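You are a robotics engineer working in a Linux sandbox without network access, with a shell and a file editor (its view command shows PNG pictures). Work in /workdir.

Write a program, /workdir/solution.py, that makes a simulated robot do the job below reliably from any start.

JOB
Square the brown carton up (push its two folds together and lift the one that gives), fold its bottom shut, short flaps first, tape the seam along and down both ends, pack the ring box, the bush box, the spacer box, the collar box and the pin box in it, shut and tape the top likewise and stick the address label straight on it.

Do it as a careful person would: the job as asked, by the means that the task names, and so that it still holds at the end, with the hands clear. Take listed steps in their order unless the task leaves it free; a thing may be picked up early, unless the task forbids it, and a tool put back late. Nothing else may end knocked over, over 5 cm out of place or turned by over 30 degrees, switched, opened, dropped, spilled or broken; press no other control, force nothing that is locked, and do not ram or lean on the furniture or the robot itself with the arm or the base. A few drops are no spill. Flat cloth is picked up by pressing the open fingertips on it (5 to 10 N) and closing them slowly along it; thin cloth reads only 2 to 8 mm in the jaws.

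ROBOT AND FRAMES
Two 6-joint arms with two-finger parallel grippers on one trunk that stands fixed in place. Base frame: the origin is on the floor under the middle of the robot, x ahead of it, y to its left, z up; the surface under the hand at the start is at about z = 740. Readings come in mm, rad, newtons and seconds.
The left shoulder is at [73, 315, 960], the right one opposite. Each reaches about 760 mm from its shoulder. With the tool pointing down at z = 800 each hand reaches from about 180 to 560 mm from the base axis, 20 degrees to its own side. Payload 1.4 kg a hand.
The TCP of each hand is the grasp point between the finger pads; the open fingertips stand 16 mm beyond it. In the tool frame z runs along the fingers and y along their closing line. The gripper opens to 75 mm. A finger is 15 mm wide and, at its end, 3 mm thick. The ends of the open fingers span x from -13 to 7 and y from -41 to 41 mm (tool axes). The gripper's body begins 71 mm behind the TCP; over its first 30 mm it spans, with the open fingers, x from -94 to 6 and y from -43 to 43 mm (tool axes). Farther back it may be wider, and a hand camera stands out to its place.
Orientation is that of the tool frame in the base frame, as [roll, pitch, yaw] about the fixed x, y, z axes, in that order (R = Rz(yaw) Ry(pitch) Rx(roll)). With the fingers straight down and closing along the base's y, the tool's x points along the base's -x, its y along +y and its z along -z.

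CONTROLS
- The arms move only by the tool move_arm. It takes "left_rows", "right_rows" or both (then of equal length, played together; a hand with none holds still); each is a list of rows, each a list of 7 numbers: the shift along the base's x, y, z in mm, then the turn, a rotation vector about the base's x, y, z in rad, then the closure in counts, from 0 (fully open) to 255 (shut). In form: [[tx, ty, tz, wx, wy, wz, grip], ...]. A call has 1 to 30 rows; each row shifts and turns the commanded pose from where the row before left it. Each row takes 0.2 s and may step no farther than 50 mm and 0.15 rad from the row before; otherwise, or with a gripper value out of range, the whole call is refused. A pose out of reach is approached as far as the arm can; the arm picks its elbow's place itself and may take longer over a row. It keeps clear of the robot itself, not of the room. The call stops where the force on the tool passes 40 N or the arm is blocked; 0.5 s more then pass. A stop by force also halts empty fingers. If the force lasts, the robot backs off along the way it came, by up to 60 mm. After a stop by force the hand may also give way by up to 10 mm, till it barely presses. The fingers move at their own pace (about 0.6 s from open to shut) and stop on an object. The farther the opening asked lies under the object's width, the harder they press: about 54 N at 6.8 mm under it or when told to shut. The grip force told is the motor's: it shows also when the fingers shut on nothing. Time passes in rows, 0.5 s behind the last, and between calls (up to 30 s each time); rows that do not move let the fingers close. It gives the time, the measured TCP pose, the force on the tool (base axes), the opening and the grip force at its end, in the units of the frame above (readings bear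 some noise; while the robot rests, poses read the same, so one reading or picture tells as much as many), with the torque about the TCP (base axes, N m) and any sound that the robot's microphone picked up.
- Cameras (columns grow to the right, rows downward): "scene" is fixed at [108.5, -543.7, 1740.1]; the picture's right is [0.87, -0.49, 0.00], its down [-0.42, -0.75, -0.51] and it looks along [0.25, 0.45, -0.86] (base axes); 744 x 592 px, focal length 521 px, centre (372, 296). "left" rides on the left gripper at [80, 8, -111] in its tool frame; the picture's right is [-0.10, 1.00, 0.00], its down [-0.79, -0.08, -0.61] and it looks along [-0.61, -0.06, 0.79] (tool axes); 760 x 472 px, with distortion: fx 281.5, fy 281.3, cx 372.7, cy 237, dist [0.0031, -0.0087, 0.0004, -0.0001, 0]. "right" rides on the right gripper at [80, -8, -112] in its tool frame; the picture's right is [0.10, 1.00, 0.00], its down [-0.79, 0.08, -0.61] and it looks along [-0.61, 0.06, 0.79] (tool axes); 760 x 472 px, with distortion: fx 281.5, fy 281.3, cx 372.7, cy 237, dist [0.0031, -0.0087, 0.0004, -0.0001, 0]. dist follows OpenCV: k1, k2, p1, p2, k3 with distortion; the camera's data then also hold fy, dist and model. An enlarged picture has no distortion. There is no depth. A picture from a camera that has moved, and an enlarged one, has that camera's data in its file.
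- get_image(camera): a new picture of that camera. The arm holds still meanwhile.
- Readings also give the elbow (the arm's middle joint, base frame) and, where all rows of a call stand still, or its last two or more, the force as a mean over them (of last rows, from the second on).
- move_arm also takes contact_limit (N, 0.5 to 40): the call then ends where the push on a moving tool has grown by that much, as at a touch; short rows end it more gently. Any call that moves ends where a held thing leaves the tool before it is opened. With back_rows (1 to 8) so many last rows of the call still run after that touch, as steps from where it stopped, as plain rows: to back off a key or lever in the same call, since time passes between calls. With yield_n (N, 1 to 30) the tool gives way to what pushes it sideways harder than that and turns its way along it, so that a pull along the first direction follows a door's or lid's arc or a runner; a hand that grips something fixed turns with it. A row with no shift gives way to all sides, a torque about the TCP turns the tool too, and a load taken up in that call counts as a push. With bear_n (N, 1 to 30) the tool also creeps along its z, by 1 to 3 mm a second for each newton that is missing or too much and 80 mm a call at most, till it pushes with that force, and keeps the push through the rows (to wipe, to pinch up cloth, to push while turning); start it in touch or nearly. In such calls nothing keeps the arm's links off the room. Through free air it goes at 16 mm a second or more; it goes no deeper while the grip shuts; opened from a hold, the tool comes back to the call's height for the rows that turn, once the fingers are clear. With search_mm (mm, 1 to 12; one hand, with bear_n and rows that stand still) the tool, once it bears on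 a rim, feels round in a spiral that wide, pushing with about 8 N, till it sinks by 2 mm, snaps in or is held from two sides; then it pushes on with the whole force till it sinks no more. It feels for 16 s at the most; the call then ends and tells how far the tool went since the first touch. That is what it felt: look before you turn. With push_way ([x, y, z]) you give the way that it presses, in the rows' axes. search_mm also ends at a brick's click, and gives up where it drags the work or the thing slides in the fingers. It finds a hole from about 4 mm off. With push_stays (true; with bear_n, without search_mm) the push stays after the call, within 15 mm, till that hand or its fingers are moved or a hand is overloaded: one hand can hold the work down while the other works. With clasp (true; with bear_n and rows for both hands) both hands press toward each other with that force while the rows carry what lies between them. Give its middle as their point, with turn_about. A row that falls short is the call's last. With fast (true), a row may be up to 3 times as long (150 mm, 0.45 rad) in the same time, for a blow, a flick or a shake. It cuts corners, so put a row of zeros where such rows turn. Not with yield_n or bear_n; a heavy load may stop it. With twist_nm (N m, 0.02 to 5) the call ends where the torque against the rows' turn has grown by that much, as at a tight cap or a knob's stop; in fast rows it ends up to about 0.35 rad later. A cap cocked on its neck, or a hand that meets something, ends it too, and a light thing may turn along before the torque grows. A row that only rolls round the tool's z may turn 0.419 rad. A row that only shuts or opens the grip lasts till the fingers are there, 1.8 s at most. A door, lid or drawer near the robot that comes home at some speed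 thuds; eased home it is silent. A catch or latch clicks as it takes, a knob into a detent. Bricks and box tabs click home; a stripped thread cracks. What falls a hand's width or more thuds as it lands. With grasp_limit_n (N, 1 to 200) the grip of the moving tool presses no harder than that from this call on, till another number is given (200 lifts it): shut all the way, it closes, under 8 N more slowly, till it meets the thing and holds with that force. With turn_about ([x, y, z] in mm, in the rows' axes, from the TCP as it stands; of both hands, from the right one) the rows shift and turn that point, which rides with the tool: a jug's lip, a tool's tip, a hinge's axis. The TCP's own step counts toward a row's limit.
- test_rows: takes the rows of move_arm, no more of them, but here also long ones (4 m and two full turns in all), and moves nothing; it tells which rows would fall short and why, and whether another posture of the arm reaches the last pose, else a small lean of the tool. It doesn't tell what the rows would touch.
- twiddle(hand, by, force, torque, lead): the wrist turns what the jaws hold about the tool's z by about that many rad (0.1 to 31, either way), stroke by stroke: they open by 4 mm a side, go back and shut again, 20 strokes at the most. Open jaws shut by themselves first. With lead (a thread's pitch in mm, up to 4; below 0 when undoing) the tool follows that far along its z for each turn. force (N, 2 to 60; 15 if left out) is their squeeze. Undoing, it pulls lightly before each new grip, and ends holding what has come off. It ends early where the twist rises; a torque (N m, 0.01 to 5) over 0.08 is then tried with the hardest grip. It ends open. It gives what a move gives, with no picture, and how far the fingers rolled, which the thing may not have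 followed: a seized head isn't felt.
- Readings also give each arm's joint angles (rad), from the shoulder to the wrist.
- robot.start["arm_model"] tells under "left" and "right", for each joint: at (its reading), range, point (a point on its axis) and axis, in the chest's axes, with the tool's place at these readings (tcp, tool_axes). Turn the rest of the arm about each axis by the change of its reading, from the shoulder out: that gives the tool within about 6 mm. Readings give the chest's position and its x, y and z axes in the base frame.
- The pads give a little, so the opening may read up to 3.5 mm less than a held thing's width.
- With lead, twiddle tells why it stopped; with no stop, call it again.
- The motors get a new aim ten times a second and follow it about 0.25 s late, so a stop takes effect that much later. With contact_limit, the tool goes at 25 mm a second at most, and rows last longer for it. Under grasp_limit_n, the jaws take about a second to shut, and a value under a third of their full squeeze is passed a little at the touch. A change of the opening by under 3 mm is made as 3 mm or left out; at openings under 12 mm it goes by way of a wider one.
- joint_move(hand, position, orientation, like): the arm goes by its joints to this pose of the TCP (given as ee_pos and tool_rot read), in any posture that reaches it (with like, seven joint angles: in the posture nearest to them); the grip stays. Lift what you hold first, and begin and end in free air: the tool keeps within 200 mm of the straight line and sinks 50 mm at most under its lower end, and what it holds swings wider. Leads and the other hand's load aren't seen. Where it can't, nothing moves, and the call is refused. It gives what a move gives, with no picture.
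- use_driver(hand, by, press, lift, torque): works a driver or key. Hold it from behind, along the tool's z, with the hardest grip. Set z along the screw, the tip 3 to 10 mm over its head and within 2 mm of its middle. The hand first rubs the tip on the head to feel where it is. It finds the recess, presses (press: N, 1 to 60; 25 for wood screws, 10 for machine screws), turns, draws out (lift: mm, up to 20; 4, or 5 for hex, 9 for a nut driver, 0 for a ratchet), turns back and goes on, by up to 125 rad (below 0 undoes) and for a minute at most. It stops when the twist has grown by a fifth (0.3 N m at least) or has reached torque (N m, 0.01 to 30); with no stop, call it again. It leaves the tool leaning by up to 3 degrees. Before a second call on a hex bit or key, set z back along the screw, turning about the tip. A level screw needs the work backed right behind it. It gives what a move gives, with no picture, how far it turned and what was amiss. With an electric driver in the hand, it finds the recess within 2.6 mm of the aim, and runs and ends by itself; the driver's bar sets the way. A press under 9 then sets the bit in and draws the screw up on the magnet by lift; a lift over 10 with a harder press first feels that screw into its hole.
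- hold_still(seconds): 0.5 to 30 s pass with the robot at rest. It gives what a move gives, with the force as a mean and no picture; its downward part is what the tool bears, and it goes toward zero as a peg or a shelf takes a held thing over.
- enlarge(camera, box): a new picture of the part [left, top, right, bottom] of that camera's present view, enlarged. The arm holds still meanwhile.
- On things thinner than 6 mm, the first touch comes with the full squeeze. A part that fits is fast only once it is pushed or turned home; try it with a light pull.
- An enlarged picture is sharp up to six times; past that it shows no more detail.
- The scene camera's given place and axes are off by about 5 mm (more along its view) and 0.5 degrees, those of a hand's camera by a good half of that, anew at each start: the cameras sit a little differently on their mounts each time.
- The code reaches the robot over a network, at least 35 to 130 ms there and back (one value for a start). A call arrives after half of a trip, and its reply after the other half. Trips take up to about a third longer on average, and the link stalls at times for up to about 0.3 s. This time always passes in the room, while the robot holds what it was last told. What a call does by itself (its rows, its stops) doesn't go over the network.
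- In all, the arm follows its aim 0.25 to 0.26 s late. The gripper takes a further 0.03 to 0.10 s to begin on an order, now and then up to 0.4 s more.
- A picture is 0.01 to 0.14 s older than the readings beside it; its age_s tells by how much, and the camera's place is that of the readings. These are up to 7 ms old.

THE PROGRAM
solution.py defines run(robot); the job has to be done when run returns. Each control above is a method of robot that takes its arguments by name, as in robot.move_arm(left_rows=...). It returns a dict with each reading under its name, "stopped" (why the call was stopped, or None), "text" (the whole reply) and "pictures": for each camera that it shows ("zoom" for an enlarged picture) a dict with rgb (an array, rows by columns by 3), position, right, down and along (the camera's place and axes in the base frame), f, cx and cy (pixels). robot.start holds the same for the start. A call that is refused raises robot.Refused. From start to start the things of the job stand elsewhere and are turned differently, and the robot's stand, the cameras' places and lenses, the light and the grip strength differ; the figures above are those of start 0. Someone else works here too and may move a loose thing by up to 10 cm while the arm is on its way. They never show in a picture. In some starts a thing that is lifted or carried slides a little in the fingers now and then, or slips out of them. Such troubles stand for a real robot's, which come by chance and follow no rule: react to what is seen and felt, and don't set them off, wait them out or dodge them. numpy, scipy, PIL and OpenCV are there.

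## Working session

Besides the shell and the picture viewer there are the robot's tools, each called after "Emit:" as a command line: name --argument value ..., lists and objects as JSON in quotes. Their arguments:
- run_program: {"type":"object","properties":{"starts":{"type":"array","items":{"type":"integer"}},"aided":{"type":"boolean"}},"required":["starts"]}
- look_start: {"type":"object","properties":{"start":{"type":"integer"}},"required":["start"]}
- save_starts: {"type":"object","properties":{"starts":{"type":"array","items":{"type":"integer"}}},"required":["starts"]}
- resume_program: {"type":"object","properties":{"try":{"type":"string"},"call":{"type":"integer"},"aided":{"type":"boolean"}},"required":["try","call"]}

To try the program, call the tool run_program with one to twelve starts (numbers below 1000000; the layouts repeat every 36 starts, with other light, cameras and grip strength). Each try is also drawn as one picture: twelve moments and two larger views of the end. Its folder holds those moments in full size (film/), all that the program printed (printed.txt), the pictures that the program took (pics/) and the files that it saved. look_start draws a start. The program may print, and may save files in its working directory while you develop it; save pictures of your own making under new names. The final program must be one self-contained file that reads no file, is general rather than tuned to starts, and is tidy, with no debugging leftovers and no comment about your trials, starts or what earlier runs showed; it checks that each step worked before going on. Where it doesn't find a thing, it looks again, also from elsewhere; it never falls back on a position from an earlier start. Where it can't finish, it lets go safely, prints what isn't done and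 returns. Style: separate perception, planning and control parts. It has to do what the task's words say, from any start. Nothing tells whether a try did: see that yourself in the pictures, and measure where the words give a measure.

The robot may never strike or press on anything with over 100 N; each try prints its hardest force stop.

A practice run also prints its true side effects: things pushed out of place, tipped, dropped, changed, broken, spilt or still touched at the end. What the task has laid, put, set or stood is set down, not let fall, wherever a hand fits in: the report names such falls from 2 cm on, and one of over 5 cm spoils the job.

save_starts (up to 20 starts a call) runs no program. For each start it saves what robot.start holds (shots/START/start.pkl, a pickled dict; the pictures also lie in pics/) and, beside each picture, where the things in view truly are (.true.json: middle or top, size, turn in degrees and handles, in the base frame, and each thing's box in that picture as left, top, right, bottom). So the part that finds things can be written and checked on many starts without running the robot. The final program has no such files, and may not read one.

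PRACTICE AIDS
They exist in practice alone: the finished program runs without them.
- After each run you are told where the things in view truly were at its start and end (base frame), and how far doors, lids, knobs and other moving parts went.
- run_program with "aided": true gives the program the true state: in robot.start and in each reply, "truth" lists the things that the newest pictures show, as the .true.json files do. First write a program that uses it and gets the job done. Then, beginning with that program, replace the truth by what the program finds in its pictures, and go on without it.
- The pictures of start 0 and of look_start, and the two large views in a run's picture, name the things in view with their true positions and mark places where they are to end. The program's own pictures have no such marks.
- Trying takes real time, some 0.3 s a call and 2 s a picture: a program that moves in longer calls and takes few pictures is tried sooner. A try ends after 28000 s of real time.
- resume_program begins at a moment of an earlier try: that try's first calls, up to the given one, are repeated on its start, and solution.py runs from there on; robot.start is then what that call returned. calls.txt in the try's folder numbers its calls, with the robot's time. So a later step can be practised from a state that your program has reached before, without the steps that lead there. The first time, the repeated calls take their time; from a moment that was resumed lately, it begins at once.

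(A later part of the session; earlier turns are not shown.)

```bash
cd /workdir && cat src/22_fitting.py src/24_things.py
```

```text
# =============================================================================
# Perception: colours, and shapes fitted to edges
# =============================================================================

HUES = {'card': (-51, 22, 0.17, 0.62), 'tape': (-60, 20, 0.55, 3), 'yellow': (-80, 20, 0.6, 3),
        'red': (-4, 22, 0.45, 3), 'blue': (142, 28, 0.35, 3), 'green': (-157, 28, 0.35, 3)}     # hue, give, saturations


def ramp(values, low, high):
    return np.clip((values - low) / (high - low), 0, 1)


def raw_tints(view):
    """Red to green, blue to green and brightness of each pixel, as logarithms."""
    red, green, blue = cv2.split(np.log(cv2.GaussianBlur(view.rgb, (0, 0), 0.8).astype(np.float32) + 6))
    return cv2.merge([red - green, blue - green, green])


def table_samples(view):
    """The tints of pixels that may show bare table."""
    pixels = np.mgrid[4:view.rgb.shape[1]:6, 4:view.rgb.shape[0]:6].reshape(2, -1).T
    places, tints = view.on_level(pixels, TABLE), sample(raw_tints(view), pixels)
    return tints[view.shows(pixels) & (np.abs(places[:, 0] - 450) < 200) & (np.abs(places[:, 1]) < 560)
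                 & (np.hypot(tints[:, 0], tints[:, 1] + 0.08) < 0.25)]


def table_tint(views):
    return np.median(np.vstack([table_samples(view) for view in views]), axis=0)


def balance(view, usual):
    """Measure the view's tints from the table's, which is about the usual one."""
    samples, grey = table_samples(view), usual
    for width in (1.5, 1.0, 0.8, 0.8):
        weights = np.exp(-0.5 * (((samples - grey) / (width * vec(0.07, 0.08, 0.2))) ** 2).sum(axis=1))
        grey = (weights @ samples + 10 * usual) / (weights.sum() + 10)
    view.tints = raw_tints(view) - grey.astype(np.float32)
    view.shades = cv2.GaussianBlur(view.rgb.astype(np.float32), (0, 0), 0.6) / np.float32(math.exp(grey[2]))


def likeness(tints, colour):
    """How much tints are of the named colour, from 0 to 1."""
    saturation, light = np.hypot(tints[..., 0], tints[..., 1]), tints[..., 2]
    if colour == 'white':
        return ramp(saturation, 0.22, 0.12) * ramp(light, 0.08, 0.25)
    if colour == 'dark':
        return ramp(saturation, 0.4, 0.25) * ramp(light, -0.25, -0.45)
    if colour == 'table':
        return ramp(saturation, 0.13, 0.08) * ramp(np.abs(light + 0.08), 0.38, 0.28)
    hue, give, least, most = HUES[colour]
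    off = np.abs(wrap(np.degrees(np.arctan2(tints[..., 1], tints[..., 0])) - hue))
    return ramp(off, 1.4 * give, 0.7 * give) * ramp(saturation, 0.7 * least, 1.2 * least) * ramp(saturation, 1.2 * most, 0.85 * most)


def hidden(eye, points, solids):
    """Which of the points the solids hide from the eye."""
    out = np.zeros(points.shape[:-1], bool)
    short = 1 - 2.5 / np.linalg.norm(points - eye, axis=-1)
    for solid in (solid for solid in solids if not isinstance(solid, Relief)):
        half = solid.half if isinstance(solid, Block) else vec(0.85 * solid.radius, 0.85 * solid.radius, solid.half)
        half, start = half - np.minimum(0.6, half / 2), solid.pose.local(eye)
        way = solid.pose.local(points) - start
        way[np.abs(way) < 1e-9] = 1e-9
        a, b = (-half - start) / way, (half - start) / way
        out |= np.maximum(np.minimum(a, b).max(axis=-1), 0) < np.minimum(np.maximum(a, b).min(axis=-1), short)
    return out


def colour_at(views, points, colour, hiders=(), unseen=0.0):
    """The mean likeness to a colour of each point, over the views that show it."""
    total, weight = np.full(points.shape[:-1], 0.02 * unseen), np.full(points.shape[:-1], 0.02)
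    for view in views:
        pixels, sight = view.project(points), view.pose.p - points
        distance = np.linalg.norm(sight, axis=-1)
        good = view.shows(pixels) * ramp(sight[..., 2] / distance, 0.2, 0.8) * np.minimum(400 / distance, 1.3)
        good *= ~hidden(view.pose.p, points, hiders + view.arms) if hiders else 1
        total += good * likeness(sample(view.tints, pixels), colour)
        weight += good
    return total / weight


def level_grid(low, high, z, step):
    x, y = np.mgrid[low[0]:high[0]:step, low[1]:high[1]:step]
    return np.stack([x, y, np.full(x.shape, float(z))], axis=-1)


def patch(low, high, step=4.0):
    return level_grid(low, np.add(high, 0.1), 0, step).reshape(-1, 3)


def frame_around(half_x, half_y):
    """Points in a band round a rectangle."""
    points = patch((-half_x - 13, -half_y - 13), (half_x + 13, half_y + 13))
    return points[(np.abs(points[:, 0]) > half_x + 4) | (np.abs(points[:, 1]) > half_y + 4)]


def best_matches(views, pattern, low, high, yaws, count=5, step=3.0):
    """The places (x, y, yaw) between low and high where the table best shows a pattern.

    The pattern lists patches: their height, colour, weight and points."""
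    border = step * int(max(np.linalg.norm(points, axis=1).max() for *_, points in pattern) / step + 2)
    grid = {z: level_grid(np.subtract(low, border), np.add(high, border), z, step) for z, *_ in pattern}
    maps = {key: colour_at(views, grid[key[0]], key[1]).astype(np.float32) for key in {part[:2] for part in pattern}}
    reach, scores = int(border / step), []
    for yaw in yaws:
        score = 0
        for z, colour, weight, points in pattern:
            stencil = np.zeros((2 * reach + 1,) * 2, np.float32)
            np.add.at(stencil, tuple(np.rint(points @ rot_z(yaw).T / step + reach).astype(int).T[:2]), weight / len(points))
            score = score + cv2.matchTemplate(maps[z, colour], stencil, cv2.TM_CCORR)
        scores.append(score)
    best, turn = np.max(scores, axis=0), np.argmax(scores, axis=0)
    peaks = np.argwhere(best == ndimage.maximum_filter(best, int(40 / step)))
    peaks = sorted(map(tuple, peaks), key=lambda peak: -best[peak])[:count]
    return [(best[peak], vec(low[0] + step * peak[0], low[1] + step * peak[1], yaws[turn[peak]])) for peak in peaks]


def edge_points(solid, step):
    """Points on a solid's edges in its own frame, each with its edge's way, its two faces and its least width."""
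    if isinstance(solid, Drum):
        out = ring((0, 0, 0), 1.0, int(6.3 * solid.radius / step))
        return np.array([np.r_[solid.radius * way + solid.half * UP, np.cross(UP, way), UP, way, 20] for way in out])
    return block_edge_points(tuple(solid.half), step)


@lru_cache(None)
def block_edge_points(half, step):
    rows, ways = [], np.eye(3)
    for axis, first, second in product(range(3), (1, -1), (1, -1)):
        a, b = ways[(axis + 1) % 3] * first, ways[(axis + 2) % 3] * second
        if half[axis] > 5:
            width = 2 * min(half[(axis + 1) % 3], half[(axis + 2) % 3])
            rows += [np.r_[(a + b) * half + t * ways[axis], ways[axis], a, b, width]
                     for t in np.linspace(4 - half[axis], half[axis] - 4, int(2 * half[axis] / step) + 1)]
    return np.array(rows)


def edges_in(view, solids, samples, hiders):
    """Which of the solids' edge points the view shows, with their pixels and the ways across them."""
    points, ways, facing = [], [], []
    for solid, rows in zip(solids, samples):
        sight = solid.pose.local(view.pose.p) - rows[:, :3]
        first, second = (sight * rows[:, 6:9]).sum(axis=1) > 0, (sight * rows[:, 9:12]).sum(axis=1) > 0
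        facing.append((first != second) | (first & (rows[:, 12] > 15)))
        points.append(solid.pose.at(rows[:, :3]))
        ways.append(rows[:, 3:6] @ solid.pose.R.T)
    points, ways = np.vstack(points), np.vstack(ways)
    pixels = view.project(points)
    index = np.flatnonzero(np.concatenate(facing) & view.shows(pixels))
    index = index[~hidden(view.pose.p, points[index], list(solids) + list(hiders) + view.arms)]
    along = view.project(points[index] + ways[index]) - pixels[index]
    across = along[:, ::-1] * (1, -1) / (np.linalg.norm(along, axis=1, keepdims=True) + 1e-9)
    return index, pixels[index], across


def edge_strengths(view, pixels, across, offsets):
    """How sharply the colour changes across an edge at each of the offsets from it."""
    line = pixels[:, None] + across[:, None] * offsets[:, None]
    along = across[:, None, ::-1] * (1, -1)
    change = sum(sample(view.shades, line + t * along + across[:, None]) - sample(view.shades, line + t * along - across[:, None])
                 for t in (-2, 0, 2))
    return np.linalg.norm(change, axis=-1) / 3 * view.shows(line)


def edge_support(views, solids, hiders=(), step=8.0, give=1.0):
    """How clearly the views show the solids' edges, from 0 to 1, and at how many points that was tried."""
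    samples, found = [edge_points(solid, step) for solid in solids], [np.zeros(0)]
    for view in views:
        _, pixels, across = edges_in(view, solids, samples, hiders)
        found.append(ramp(edge_strengths(view, pixels, across, give * vec(-1, 0, 1)).max(axis=1), 0.04, 0.2))
    found = np.concatenate(found)
    return found.sum() / (len(found) + 3), len(found)


def fit_edges(views, build, start, leeway, hiders=(), reaches=(8, 6, 4, 3, 2, 2), step=8.0):
    """The values near start for which the solids build(values) lie on the views' edges. Reaches are in mm."""
    values, leeway = np.array(start, float), np.asarray(leeway, float)
    samples = [edge_points(solid, step) for solid in build(values)]

    def points_for(trial):
        return np.vstack([solid.pose.at(rows[:, :3]) for solid, rows in zip(build(trial), samples)])

    for reach in reaches:
        solids, points = build(values), points_for(values)
        moved = np.array([points_for(values + nudge) for nudge in 0.1 * np.eye(len(values))])
        rates, misses, weights, widths = [], [], [], []
        for view in views:
            index, pixels, across = edges_in(view, solids, samples, hiders)
            if len(index) < 4:
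                continue
            width = max(2.0, reach * view.f / np.median(view.pose.local(points[index])[:, 2]))
            offsets = np.linspace(-width, width, 2 * int(width * 2) + 1)
            strength = edge_strengths(view, pixels, across, offsets)
            inner = strength[:, 1:-1]
            peaks = (inner >= strength[:, :-2]) & (inner > strength[:, 2:])
            merit = peaks * ramp(inner, 0.04, 0.3) * np.exp(-(offsets[1:-1] / width) ** 2)
            rows, best = np.arange(len(index)), merit.argmax(axis=1)
            a, b, c = (strength[rows, best + k] for k in range(3))
            misses.append(offsets[best + 1] + (offsets[1] - offsets[0]) * np.clip((c - a) / (2 * (2 * b - a - c) + 1e-9), -1, 1))
            rates.append(10 * ((view.project(moved[:, index]) - pixels) * across).sum(axis=-1).T)
            weights.append(merit[rows, best])
            widths.append(np.full(len(index), width))
        if not rates:
            break
        rates, misses, weights, widths = (np.concatenate(part) for part in (rates, misses, weights, widths))
        change = np.zeros(len(values))
        for _ in range(4):
            trust = 0.1 * weights / (1 + (3 * (misses - rates @ change) / widths) ** 2)
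            change = np.linalg.solve(rates.T @ (rates * trust[:, None]) + np.diag(leeway ** -2),
                                     rates.T @ (trust * misses) + (start - values) / leeway ** 2)
        values += change
    return values


# =============================================================================
# Perception: the things on the table
# =============================================================================

BOXES = {'ring box': ('blue', (72, 54, 40)), 'bush box': ('yellow', (70, 48, 34)), 'spacer box': ('green', (66, 46, 30)),
         'collar box': ('white', (64, 50, 32)), 'pin box': ('red', (70, 40, 28))}
BENCH = (vec(190, -660), vec(760, 660))        # where things are looked for


def region_around(point, reach):
    return point[:2] - reach, point[:2] + reach


def found(views, pattern, build, yaws, region, hiders=(), least=0.6, turns=(0,)):
    """The place (x, y, yaw) of a thing that shows as a pattern of colours and has the edges of build(place)."""
    best = (0, None)
    for score, start in best_matches(views, pattern, *region, yaws):
        if score > max(least, best[0] - 1) and clearance(build(start)[0].pose.p[None], hiders) > 4:
            for turn in turns:
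                place = fit_edges(views, build, start + (0, 0, turn), (10, 10, 10), hiders)
                support, count = edge_support(views, build(place), hiders)
                best = max(best, ((score + support) * (support > 0.4 and count > 12), place), key=lambda option: option[0])
    return best[1]


def find_flat(views, region=BENCH):
    """The carton as it lies flat."""
    middle = vec(0, -85, 0)
    pattern = [(TABLE + 10, 'card', 1.0, patch((-132, -200), (132, 200), 8)), (TABLE + 10, 'card', -1.0, frame_around(137, 205))]

    def frame(place):
        return flat_pose(*place) @ Pose(-middle, np.eye(3))

    place = found(views, pattern, lambda place: flat_solids(frame(place)), np.arange(-60, 61, 2.0), region)
    return None if place is None else find_carton(views, [raised(frame(place), FLAT)], {'shear': 0.5})[0]


def gun_faces(gun):
    """The parts of the gun that show clear edges."""
    return gun_solids(gun)[:3] + [drum(gun, GUN_ROLL, 36, 27)]


def find_hold(view, tool, hold):
    """Where the hand at tool holds the gun, if that is near to hold: the gun may slide and turn between the pads."""
    def slid(values):
        return hold @ Pose(vec(values[0], 0, 0), rot_y(values[1]))

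    def hub(values):
        return [drum(tool @ slid(values).inverse(), GUN_ROLL, 37.5, 27)]

    values = fit_edges([view], hub, (0, 0), (8, 10), reaches=(6, 4, 3, 2, 1.5, 1.5), step=3.0)
    inside, outside = (view.project(hub(values)[0].pose.at(ring((0, 0, 27), radius, 60))) for radius in (31, 45))
    red = [likeness(sample(view.tints, pixels[view.shows(pixels)]), 'red').mean() for pixels in (inside, outside)]
    return slid(values) if abs(values[0]) < 10 and abs(values[1]) < 4 and red[0] > red[1] + 0.4 else None


def box_on_table(place, size):
    return Block(flat_pose(*place, TABLE + size[2] / 2), vec(*size) / 2)


def box_ends(half):
    """Points on the coloured ends of a box's top."""
    x, y, z = half
    end = patch((0.58 * x, 3 - y), (x - 3, y - 3), 3)
    return np.vstack([end, -end]) + z * UP


def find_box(views, name, region=BENCH, hiders=()):
    """The box as a block whose x is its longer level side."""
    colour, size = BOXES[name]
    x, y, top = size[0] / 2, size[1] / 2, TABLE + size[2]
    pattern = [(top, colour, 0.8, box_ends((x, y, 0))), (top, colour, -0.5, frame_around(x, y)),
               (top, 'white', 0.35, patch((-0.4 * x, 6 - y), (0.4 * x, y - 6), 3))]
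    place = found(views, pattern, lambda place: [box_on_table(place, size)], np.arange(0, 180, 7.5), region, hiders, 0.5)
    return None if place is None else box_on_table(place, size)


def find_gun(views, region=BENCH):
    """The frame of the tape gun as it lies on its side."""
    top = TABLE + GUN_HEIGHT + 26
    pattern = [(top, 'red', 0.4, ring((0, 0, 0), 24, 24)), (top, 'tape', 0.3, ring((0, 0, 0), 45, 36)),
               (top - 10, 'red', 0.4, patch((-54, -4), (54, 4)) - GUN_ROLL)]

    def frame(place):
        return flat_pose(*place, TABLE + GUN_HEIGHT) @ Pose(-GUN_ROLL, np.eye(3))

    place = found(views, pattern, lambda place: gun_faces(frame(place)), np.arange(-180, 180, 4.0), region, turns=(0, -4, 4, -8, 8))
    return None if place is None else frame(place)


def find_label(views, region=BENCH):
    """The frame of the label on its feeder, x away from its free end."""
    sides = patch((-25, 44), (75, 54))
    pattern = [(LABEL_HEIGHT, 'white', 0.8, patch((-52, -34), (52, 34))),
               (LABEL_HEIGHT, 'dark', 0.5, np.vstack([sides, sides * (1, -1, 1), patch((63, -50), (80, 50))]))]
    place = found(views, pattern, lambda place: [Block(flat_pose(*place, LABEL_HEIGHT), LABEL_HALF)],
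                  np.arange(-90, 90, 4.0), region)
    return None if place is None else flat_pose(*place, LABEL_HEIGHT)


def find_stuck_label(views, carton):
    """The frame of the label on the carton's top."""
    top = carton.seam.p[2]
    pattern = [(top, 'white', 1.0, patch((-52, -34), (52, 34))), (top, 'white', -0.5, frame_around(57, 38))]
    place = found(views, pattern, lambda place: [Block(flat_pose(*place, top), LABEL_HALF)], np.arange(-90, 90, 4.0),
                  region_around(carton.seam.p, 90), least=0.4)
    return None if place is None else flat_pose(*place, top)


def table_edge(views, hiders, middle, way, length, reach):
    """The line (a point, and its yaw) near middle and about along way where the table's colour ends most clearly."""
    across = np.cross(UP, way)
    steps, offsets = np.arange(-length / 2, length / 2, 8.0), np.arange(-reach - 50, reach + 51, 2.0)
    points = middle + steps[:, None, None] * way + offsets[:, None] * across
    total, count = 0, 1.0
    for view in views:
        pixels = view.project(points)
        shown = view.shows(pixels) & ~hidden(view.pose.p, points, view.arms + hiders)
        tints, both = sample(view.tints, pixels) * (2, 2, 1), (shown[:, 4:] & shown[:, :-4])[..., None]
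        total, count = total + both * np.clip(tints[:, 4:] - tints[:, :-4], -0.15, 0.15), count + both
    change, rows = total / count, np.arange(len(steps))[:, None]
    columns = np.flatnonzero(np.abs(offsets[2:-2]) <= reach)
    options = []
    for turn in np.arange(-4, 4.1, 0.2):
        line = change[rows, columns + np.rint(steps * sin(turn) / 2).astype(int)[:, None]]
        parts = sum(np.linalg.norm(part.sum(axis=0), axis=-1) ** 0.5 for part in np.array_split(line, 6))
        options.append((parts.max(), offsets[2:-2][columns[parts.argmax()]], turn))
    _, offset, turn = max(options)
    return middle + offset * across, turn


def find_table(views, known):
    """The table's top as a thin block."""
    hiders = [solid._replace(half=solid.half + 8) for solid in known + STAND if isinstance(solid, Block)]
    front, yaw = table_edge(views, hiders, vec(240, 0, TABLE), vec(0, 1, 0), 1040, 140)
    frame = Pose(front, rot_z(yaw))
    left, right = (frame.local(table_edge(views, hiders, frame.at(190, y, 0), frame.R[:, 0], 340, 120)[0])[1]
                   for y in (600, -600))
    return block(frame, (0, right, -30), (900, left, 0))


def on_table(table, points):
    """How far within the table's edges the points lie."""
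    return (table.half - np.abs(table.pose.local(points)))[..., :2].min(axis=-1)


def find_relief(views, sights, table, known):
    """Whatever else stands on the table: as high as no bare table and no feature is seen through it."""
    corner, cell = vec(100, -760, TABLE), 8.0
    grid = level_grid(corner, (940, 760), TABLE, cell)
    suspect = (colour_at(views, grid, 'table') < 0.25) & (on_table(table, grid) > 12)
    for solid in known:
        suspect &= solid.distance(grid + (0, 0, solid.pose.p[2] - TABLE)) > 24
    standing = ndimage.binary_opening(suspect, np.ones((3, 3)))
    heights, (parts, count) = np.zeros(standing.shape), ndimage.label(standing)
    areas = np.bincount(parts[standing], minlength=count + 1)
    standing &= areas[parts] > 25
    bare = [cv2.erode(np.uint8(likeness(view.tints, 'table') * (view.tints[..., 2] < 0.12) > 0.7) & view.usable, np.ones((7, 7)))
            for view in views]
    for level in (12, 24, 40, 56, 72, 88, 104, 128, 160, 200, 250, 320):
        heights[standing] = level
        points = grid[standing] + level * UP
        standing[standing] = sum(sample(mask, view.project(points), cv2.INTER_NEAREST) * ~hidden(view.pose.p, points, view.arms)
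                                 for view, mask in zip(views, bare)) < 2
        standing &= ((np.bincount(parts[standing], minlength=count + 1) > 0.6 * areas) | (areas > 400))[parts]
    eyes, points = sights
    line = (points + np.linspace(0.01, 0.6, 70)[:, None, None] * (eyes - points) - corner).reshape(-1, 3)
    index = np.rint(line[:, :2] / cell).astype(int)
    inside = ((index >= 0) & (index < heights.shape)).all(axis=1)
    ceiling = np.full(heights.shape, np.inf)
    np.minimum.at(ceiling, tuple(index[inside].T), line[inside, 2])
    heights = np.minimum(heights, np.maximum(ndimage.grey_closing(ndimage.minimum_filter(ceiling, 3), 6) + cell, 12))
    return Relief(corner, cell, ndimage.grey_dilation(ndimage.grey_opening(heights, 3), footprint=ndimage.generate_binary_structure(2, 1)))
```

```bash
cd /workdir && cat src/15_shapes.py src/30_plan.py; cat dev/worlds.py; cat dev/lib.py
```

```text
# =============================================================================
# Shapes: the arms as points, things as blocks and drums
# =============================================================================

CORNERS = np.array(list(product((-1.0, 1.0), repeat=3)))


class Block(namedtuple('Block', 'pose half')):
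    def distance(self, points):
        d = np.abs(self.pose.local(points)) - self.half
        return np.linalg.norm(np.maximum(d, 0), axis=-1) + np.minimum(d.max(axis=-1), 0)

    @property
    def reach(self):
        return norm(self.half)

    @property
    def corners(self):
        return self.pose.at(CORNERS * self.half)

    def points(self, step=16.0):
        return self.pose.at(shell(-self.half, self.half, step))


class Drum(namedtuple('Drum', 'pose radius half')):
    def distance(self, points):
        p = self.pose.local(points)
        d = np.stack([np.hypot(p[..., 0], p[..., 1]) - self.radius, np.abs(p[..., 2]) - self.half], axis=-1)
        return np.linalg.norm(np.maximum(d, 0), axis=-1) + np.minimum(d.max(axis=-1), 0)

    @property
    def reach(self):
        return math.hypot(self.radius, self.half)

    @property
    def corners(self):
        return self.points(30.0)

    def points(self, step=16.0):
        count = max(6, int(2 * math.pi * self.radius / step))
        return self.pose.at(np.vstack([ring((0, 0, z), self.radius, count)
                                       for z in np.linspace(-self.half, self.half, int(2 * self.half / step) + 2)]))


class Relief:
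    """Things of unknown shape, as heights over a grid of cells."""

    def __init__(self, corner, cell, heights):
        self.corner, self.cell, self.heights = corner, cell, heights
        empty = heights[..., None] <= cell * np.arange(60)
        self.field = cell * (ndimage.distance_transform_edt(empty) - ndimage.distance_transform_edt(~empty) - empty + 0.5)
        self.pose, self.reach = Pose(corner, np.eye(3)), math.inf

    def distance(self, points):
        return ndimage.map_coordinates(self.field, ((points - self.corner) / self.cell).T, order=1, mode='nearest').T


def block(pose, low, high):
    low, high = vec(*low), vec(*high)
    return Block(Pose(pose.at((low + high) / 2), pose.R), np.abs(high - low) / 2)


def drum(pose, centre, radius, half):
    return Drum(Pose(pose.at(centre), pose.R), radius, half)


def shell(low, high, step=16.0):
    """Points on the faces of a box."""
    ticks = [np.linspace(a, b, int(math.ceil(abs(b - a) / step)) + 1) for a, b in zip(low, high)]
    grid = np.stack(np.meshgrid(*ticks, indexing='ij'), axis=-1).reshape(-1, 3)
    return grid[(np.isclose(grid, low) | np.isclose(grid, high)).any(axis=1)]


def ring(centre, radius, count=12):
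    a = np.linspace(0, 2 * math.pi, count, endpoint=False)
    return np.asarray(centre, float) + radius * np.column_stack([np.cos(a), np.sin(a), 0 * a])


def seen_from(frame, solids):
    return [solid._replace(pose=frame.inverse() @ solid.pose) for solid in solids]


def points_of(solids, step=16.0):
    return np.vstack([solid.points(step) for solid in solids])


def clearance(points, solids, far=80.0):
    """Least distance of the points from the solids; no more than far."""
    low, high = points.min(axis=0), points.max(axis=0)
    for solid in solids:
        if norm(solid.pose.p - np.clip(solid.pose.p, low, high)) - solid.reach < far:
            far = min(far, float(solid.distance(points).min()))
    return far


ORIGIN = Pose(np.zeros(3), np.eye(3))
STAND = [block(ORIGIN, (-70, -430, 792), (170, 430, 852)), drum(ORIGIN, (-20, 0, 1200), 45, 400)]
SHOULDERS = [drum(ORIGIN, (60, 300 * side, 1000), 68, 150) for side in SIDE.values()]
TIP = vec(0, 0, 16)
FINGER_SECTIONS = ((16, -9, 3), (8, -17, 5.5), (0, -25, 8), (-10, -35, 11), (-20, -45, 15),
                   (-30, -57, 19), (-40, -75, 23), (-52, -97, 23))        # z, least x, thickness
FINGER = np.vstack([shell((x, 0, z), (6, t, z), 14.0) for z, x, t in FINGER_SECTIONS])


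def palm_solids(tool):
    return [block(tool, (-97, -43, -82), (5, 43, -55)), block(tool, (0, -8, -126), (66, 8, -112)),
            block(tool, (66, -20, -132), (98, 20, -102)), drum(tool, (-44, 0, -140), 32, 58)]


def link_solids(links):
    upper, fore, link = links[:3]
    return [block(link, (WRIST - 36, -30, 25), (WRIST + 36, 30, 95)), block(fore, (0, -32, 25), (275, 32, 95)),
            block(upper, (-32, -36, -30), (32, 36, 295))]


PALM = points_of(palm_solids(ORIGIN), 20.0)
LINK_POINTS = [solid.points(34.0) for solid in link_solids([ORIGIN] * 3)]


def finger_points(gap):
    finger = FINGER + (0, gap / 2, 0)
    return [finger, finger * (1, -1, 1)]


def hand_points(gap):
    """The gripper and its camera in the tool frame."""
    return np.vstack(finger_points(gap) + [PALM])


def arm_points(hand, q, on_tool):
    """The whole arm in the base frame, with on_tool as the points that ride on the tool."""
    upper, fore, link, _, tool = arm_links(hand, q)
    return np.vstack([tool.at(on_tool)] + [frame.at(points) for frame, points in zip((link, fore, upper), LINK_POINTS)])


def arm_solids(hand, q, gap):
    links = arm_links(hand, q)
    fingers = [block(links[-1], (x, side * gap / 2, top), (6, side * (gap / 2 + thick), end))
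               for top, end, x, thick in ((-5, 16, -24, 8), (-30, -5, -52, 17), (-55, -30, -92, 23))
               for side in (1, -1)]
    return link_solids(links) + palm_solids(links[-1]) + fingers


# ----------------------------------------------------------------------------- the things of the job

LENGTH, WIDTH, DEPTH, FLAP, CARD = 240.0, 170.0, 101.0, 86.0, 3.7
ENDS, SIDES = ('left', 'right'), ('near', 'far')
FLAP_TURN = {'far': 0, 'left': 90, 'near': 180, 'right': 270}
SHUT_FLAPS = dict.fromkeys(FLAP_TURN, 90.0)
STRAIGHT_FLAPS = dict.fromkeys(FLAP_TURN, 0.0)
FLAT = 2.0          # how far the end walls are raised while the carton lies flat
HALF_SHUT = 37.0    # from this angle on, a long flap can be pressed shut from above


class Carton(namedtuple('Carton', 'pose upper lower shear')):
    """The opened carton. Its frame lies amid the walls: x across, y along, z toward the upper flaps.

    A flap's angle is 0 in line with its wall and 90 when shut; shear is how far the walls are from square."""

    def panels(self):
        """Walls and flaps by name."""
        out = {}
        for name, turn in FLAP_TURN.items():
            if name in ENDS:
                wall, half = Pose(rot_z(turn) @ vec(LENGTH / 2 + 0.8, 0, 0), rot_z(turn + self.shear)), WIDTH / 2
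            else:
                wall, half = Pose(rot_z(turn + self.shear) @ vec(WIDTH / 2 + 0.8, 0, 0), rot_z(turn)), LENGTH / 2
            wall = self.pose @ wall
            out[name] = block(wall, (-CARD / 2, -half - 1, -DEPTH / 2), (CARD / 2, half + 1, DEPTH / 2))
            hinge = DEPTH / 2 - (CARD if name in ENDS else 0)
            for end, way, angles in (('upper', 1, self.upper), ('lower', -1, self.lower)):
                flap = wall @ Pose(vec(0, 0, way * hinge), rot_y(-way * angles[name]))
                out[end + ' ' + name] = block(flap, (-CARD / 2, 2 - half, 0), (CARD / 2, half - 2, way * FLAP))
        return out

    def solids(self):
        return list(self.panels().values())

    def at(self, pose):
        return self._replace(pose=pose)

    def bent(self, **angles):
        return self._replace(upper={**self.upper, **angles})

    def rested(self):
        """The same carton with its lowest point on the table."""
        low = min(panel.pose.p[2] - np.abs(panel.pose.R[2]) @ panel.half for panel in self.solids())
        return self.at(self.pose.shifted(0, 0, TABLE - low))

    @property
    def place(self):
        """Where it stands: x, y and the yaw of its length from the base's y."""
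        return vec(*self.pose.p[:2], deg(math.atan2(-self.pose.R[0, 1], self.pose.R[1, 1])))

    def moved(self, place, tilt=0.0):
        """The same carton at another place, tipped forward about its length by tilt."""
        turn = rot_z(place[2]) @ rot_y(tilt) @ rot_z(-self.place[2])
        return self.at(Pose(vec(*place[:2], TABLE), turn @ self.pose.R)).rested()

    def inverted(self):
        """The same carton, described with its lower flaps as the upper ones."""
        upper, lower = ({**angles, 'near': angles['far'], 'far': angles['near']} for angles in (self.lower, self.upper))
        return Carton(self.pose @ Pose(np.zeros(3), rot_y(180)), upper, lower, -self.shear)

    @property
    def half_shut(self):
        return min(self.upper[name] for name in SIDES) >= HALF_SHUT

    @property
    def rim(self):
        """The frame at the hinges of the upper short flaps."""
        return Pose(self.pose.at(0, 0, DEPTH / 2 - CARD), self.pose.R)

    @property
    def seam(self):
        """The frame on the shut upper flaps, x along the seam toward the left."""
        return Pose(self.pose.at(0, 0, DEPTH / 2 + CARD / 2), self.pose.R @ rot_z(90))


def raised(flat, angle):
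    """The carton with its end walls raised by angle from where it lay flat; its bottom flaps are the upper ones."""
    middle = Pose(vec(0, -WIDTH / 2 * cos(angle), 0), rot_y(-90))
    return Carton(flat @ middle, STRAIGHT_FLAPS, STRAIGHT_FLAPS, angle - 90).rested()


def flat_frame(carton):
    """The frame of the wall that a lying carton rests on."""
    return flat_pose(*carton.place) @ Pose(vec(0, -WIDTH / 2 * sin(carton.shear), 0), np.eye(3))


def flat_solids(flat):
    """The flat carton; its frame lies amid the long wall on the table, y toward the left."""
    return [block(flat, (-137, -290, 0), (137, 121, 9))]


LABEL_HALF, LABEL_HEIGHT = vec(57, 38, 0.2), TABLE + 75


def feeder_solids(label):
    return [block(label, (-35, -60, -75), (86, 60, 0)), block(label, (-57, -38, -1), (57, 38, 1))]


GUN_ROLL, ROLLER, ROLLER_RADIUS = vec(131, 26, 0), vec(235, -33, 0), 12.0
GUN_HEIGHT, GUN_WEIGHT, GUN_MIDDLE = 29.0, 4.0, vec(100, 15, 0)


def gun_solids(gun):
    """The tape gun; its frame lies amid the handle, x toward the head, y toward the roll."""
    return [block(gun, (-60, -10, -18), (65, 10, 18)), drum(gun, GUN_ROLL, 54, 27),
            drum(gun, ROLLER, ROLLER_RADIUS, 28), block(gun, (65, -32, -29), (230, 0, -25)),
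            block(gun, (180, -30, -25), (226, -5, 25))]


# =============================================================================
# Planning: free space and ways through it
# =============================================================================

Body = namedtuple('Body', 'hand q gap carried')        # carried: solids in the tool frame


def body_points(body):
    return np.vstack([hand_points(body.gap)] + [solid.points(20.0) for solid in body.carried])


def body_solids(body):
    tool = tool_pose(body.hand, body.q)
    return arm_solids(body.hand, body.q, body.gap) + [solid._replace(pose=tool @ solid.pose) for solid in body.carried]


def room_at(hand, q, on_tool, solids):
    """How far the arm is from the solids and the table, and its hand from the shoulders."""
    points = arm_points(hand, q, on_tool)
    return min(clearance(points, solids), points[:, 2].min() - TABLE, clearance(points[:len(on_tool)], SHOULDERS))


def margin(hand, poses):
    return min(solve_arm(hand, pose)[1] for pose in poses)


def joint_span(q0, q1):
    """Roughly how far any part of the arm moves between two postures (mm)."""
    return float(np.abs(q1 - q0) @ vec(8, 7, 6, 4, 3.5, 2.5))


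def joint_line(q0, q1, step=30.0):
    count = int(joint_span(q0, q1) / step) + 1
    return [q0 + (q1 - q0) * (i + 1) / count for i in range(count)]


def plan_way(body, goal, solids, wanted=28.0):
    """Postures from the body's to the goal posture that keep clear of the solids, or None."""
    hand, start, on_tool = body.hand, body.q, body_points(body)
    ends = [(q, room_at(hand, q, on_tool, solids) - 2) for q in (start, goal)]

    def free(q):
        needed = min([wanted] + [room + 0.08 * joint_span(q, end) for end, room in ends])
        return room_at(hand, q, on_tool, solids) >= needed

    def passable(q0, q1):
        line = joint_line(q0, q1)
        return all(free(q) for q in line[2::5] + [q for i, q in enumerate(line) if i % 5 != 2])

    if passable(start, goal):
        return [goal]
    dice = np.random.default_rng(0)
    trees = [[(start, [start])], [(goal, [goal])]]
    for attempt in range(900):
        grown, other = trees[attempt % 2], trees[1 - attempt % 2]
        spread = 0.4 + attempt / 150
        q = start + (goal - start) * dice.uniform(-0.1, 1.1) if attempt % 4 < 2 else grown[dice.integers(len(grown))][0]
        q = q + spread * (dice.normal(size=6) * vec(12, 14, 16, 18, 10, 10) - vec(0, 10, 0, 0, 0, 0))
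        q = np.clip(q, np.maximum(LIMITS[:, 0] + 8, vec(-80, -25, 35, -90, 0, -120)), LIMITS[:, 1] - 8)
        near, trail = min(grown, key=lambda node: joint_span(node[0], q))
        if not free(q) or not passable(near, q):
            continue
        grown.append((q, trail + [q]))
        for end, rest in sorted(other, key=lambda node: joint_span(node[0], q))[:2]:
            if passable(q, end):
                way = trail + [q] + rest[::-1]
                return shortened(way[::-1] if attempt % 2 else way, passable)[1:]
    return None


def shortened(way, passable):
    """The way with its corners cut wherever that is passable."""
    for _ in range(2):
        way = [q for a, b in zip(way, way[1:]) for q in (a, (a + b) / 2)] + way[-1:]
        out, i = way[:1], 0
        while i < len(way) - 1:
            i = next(j for j in range(len(way) - 1, i, -1) if j == i + 1 or passable(way[i], way[j]))
            out.append(way[i])
        way = out[::-1]
    return way


class Sweep(namedtuple('Sweep', 'spare points')):
    """The space that a step takes, and the least room (mm) that the robot itself leaves for it."""

    def __or__(self, other):
        return Sweep(min(self.spare, other.spare), np.vstack([self.points, other.points]))

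    def room(self, solids):
        return min(self.spare, clearance(self.points, solids))


def sweep(solids=(), on_tool=None, **poses):
    """The sweep of the solids and of the hands at their poses."""
    on_tool = hand_points(20) if on_tool is None else on_tool
    room, points = math.inf, [solid.points(22.0) for solid in solids]
    for hand, line in poses.items():
        for pose in line:
            q, spare = solve_arm(hand, pose)
            room = min(room, 2.5 * spare, clearance(pose.at(on_tool), SHOULDERS))
            points.append(arm_points(hand, q, on_tool))
    return Sweep(room, np.vstack(points))


def best_of(options, judge, enough):
    """The option (cost, choice) for which judge(choice), up to enough, is most above the cost; and that judgement."""
    best = (-math.inf, None, -math.inf)
    for cost, choice in sorted(options, key=lambda option: option[0]):
        if enough - cost <= best[0]:
            break
        worth = judge(choice)
        best = max(best, (min(worth, enough) - cost, choice, worth), key=lambda option: option[0])
    return best[1:]


Lens = namedtuple('Lens', 'mount f')


def lookout(body, camera, points, facing, solids, distance, shunned=()):
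    """A tool pose, quick to get to, from which the hand's camera sees the points; it keeps from the shunned eyes."""
    middle, options = points.mean(axis=0), []
    for azimuth, elevation, scale in product(range(0, 360, 20), (30, 42, 54, 66, 80), (0.8, 1.0, 1.25)):
        way = rot_z(azimuth) @ vec(cos(elevation), 0, sin(elevation))
        eye, seen = middle + scale * distance * way, None
        for roll in range(0, 360, 30):
            pose = Pose(eye, axes(-way, UP) @ rot_z(roll) @ rot_x(-22))
            q, spare = solve_arm(body.hand, pose @ camera.mount.inverse())
            if spare > 6:
                if seen is None:
                    sight = (eye - points) / np.linalg.norm(eye - points, axis=1, keepdims=True)
                    seen = ramp((sight * facing).sum(axis=1), 0.1, 0.55) * ~hidden(eye, points, solids)
                local = pose.local(points)
                column, row = (camera.f * local[:, :2] / np.maximum(local[:, 2:], 1)).T
                shown = (np.abs(column) < 350) & (row > -225) & (row < np.clip(np.abs(column) - 150, -55, 80))
                cost = joint_span(body.q, q) / 45 + 8 * scale + sum(max(0, 40 - norm(eye - other) / 5) for other in shunned)
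                options.append((cost - 100 * (seen * shown).mean(), q))
    on_tool = body_points(body)
    q, room = best_of(options, lambda q: 5 * room_at(body.hand, q, on_tool, solids), 200)
    if room < 50:
        raise Trouble('the %s hand finds no place to look from' % body.hand)
    return tool_pose(body.hand, q)
exec(open('/workdir/dev/surv.py').read())
def world_of(s):
    R=unplain(pickle.load(open('/workdir/view/found%d.pkl'%s,'rb'))); T,H=pickle.load(open('/workdir/view/relief%d.pkl'%s,'rb')); W=World()
    W.table=Block(*unplain(T)); W.clutter=[Relief(vec(100,-760,TABLE),8.0,H)]; W.label,W.gun,W.flat=R['F'],R['G'],R['K']
    W.boxes={n:Block(R[n],vec(*BOXES[n][1])/2) for n in BOXES if R[n]}; return W
def layout_of(s,W,fresh=False):
    f='/workdir/view/layout%d.pkl'%s
    if fresh or not os.path.exists(f): pickle.dump(Layout(W),open(f,'wb'))
    return pickle.load(open(f,'rb'))
import glob,json
from PIL import Image
for _f in sorted(glob.glob('/workdir/src/*.py')): exec(compile(open(_f).read(),_f,'exec'))
LAST=99;RESUME=''
exec(open('/workdir/dev/dev.py').read())
def loadpic(f):
    p=json.load(open(f[:-4]+'.json')); p['rgb']=np.array(Image.open(f).convert('RGB')); return p
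class Run:
    def __init__(s,name):
        d=glob.glob('/workdir/runs/%s'%name if 'start' in name else '/workdir/runs/%s_*'%name); assert len(d)==1,d
        s.dir=d[0]; s.log=pickle.load(open(s.dir+'/log.pkl','rb')); s.meta=loads(s.log['views']); s.fits=loads(s.log['fits']); s.K=loads(s.log['static']) if s.log['static'] else {}
        s.truths=s.log['truths']; s.calls={c[0]:c for c in s.log['calls']}; s.last=s.job(10**6) if s.log['states'] else None; s.first=min(s.calls)-1
    def job(s,n):
        ks=[k for k in s.log['states'] if k<=n] or [min(s.log['states'])]; return loads(s.log['states'][max(ks)],dict(s.K,ROBOT=None))[0]
    def file(s,n,cam='*'):
        F=sorted((f for f in glob.glob(s.dir+'/pics/*.png') if f.endswith(('left.png','right.png'))),key=lambda f:int(f.split('/')[-1].split('_')[0]))
        return dict(zip(sorted(s.meta)[::-1],F[::-1]))[n]
    def view(s,n):
        h,read,bend,gap,pose,arms=s.meta[n]; v=View(h,loadpic(s.file(n,h)),read,bend,gap); v.pose,v.arms,v.n=pose,arms,n
        balance(v,s.last.eyes.usual[h]); return v
    def true(s,n,name):
        t=s.truths[n].get(name); g=getattr(s.last,'gauge',ORIGIN); return t and g@flat_pose(*t['centre'][:2],t['yaw'],t['centre'][2])
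def draw(v,solids,colour=(0,255,0),im=None,k=1):
    im=cv2.resize(v.rgb,None,fx=k,fy=k,interpolation=cv2.INTER_CUBIC) if im is None else im
    if solids:
        _,px,_=edges_in(v,solids,[edge_points(x,5.0) for x in solids],[])
        for p in px: cv2.circle(im,tuple(int(c) for c in (p+.5)*k),1 if k>1 else 0,colour,-1)
    return im
def sheet(ims,cols=2,f='/workdir/view/a.png',scale=1):
    ims=list(ims)
    while len(ims)%cols: ims.append(ims[0]*0)
    im=np.vstack([np.hstack(ims[i:i+cols]) for i in range(0,len(ims),cols)])
    if scale!=1: im=cv2.resize(im,None,fx=scale,fy=scale,interpolation=cv2.INTER_AREA)
    Image.fromarray(im).save(f)
```

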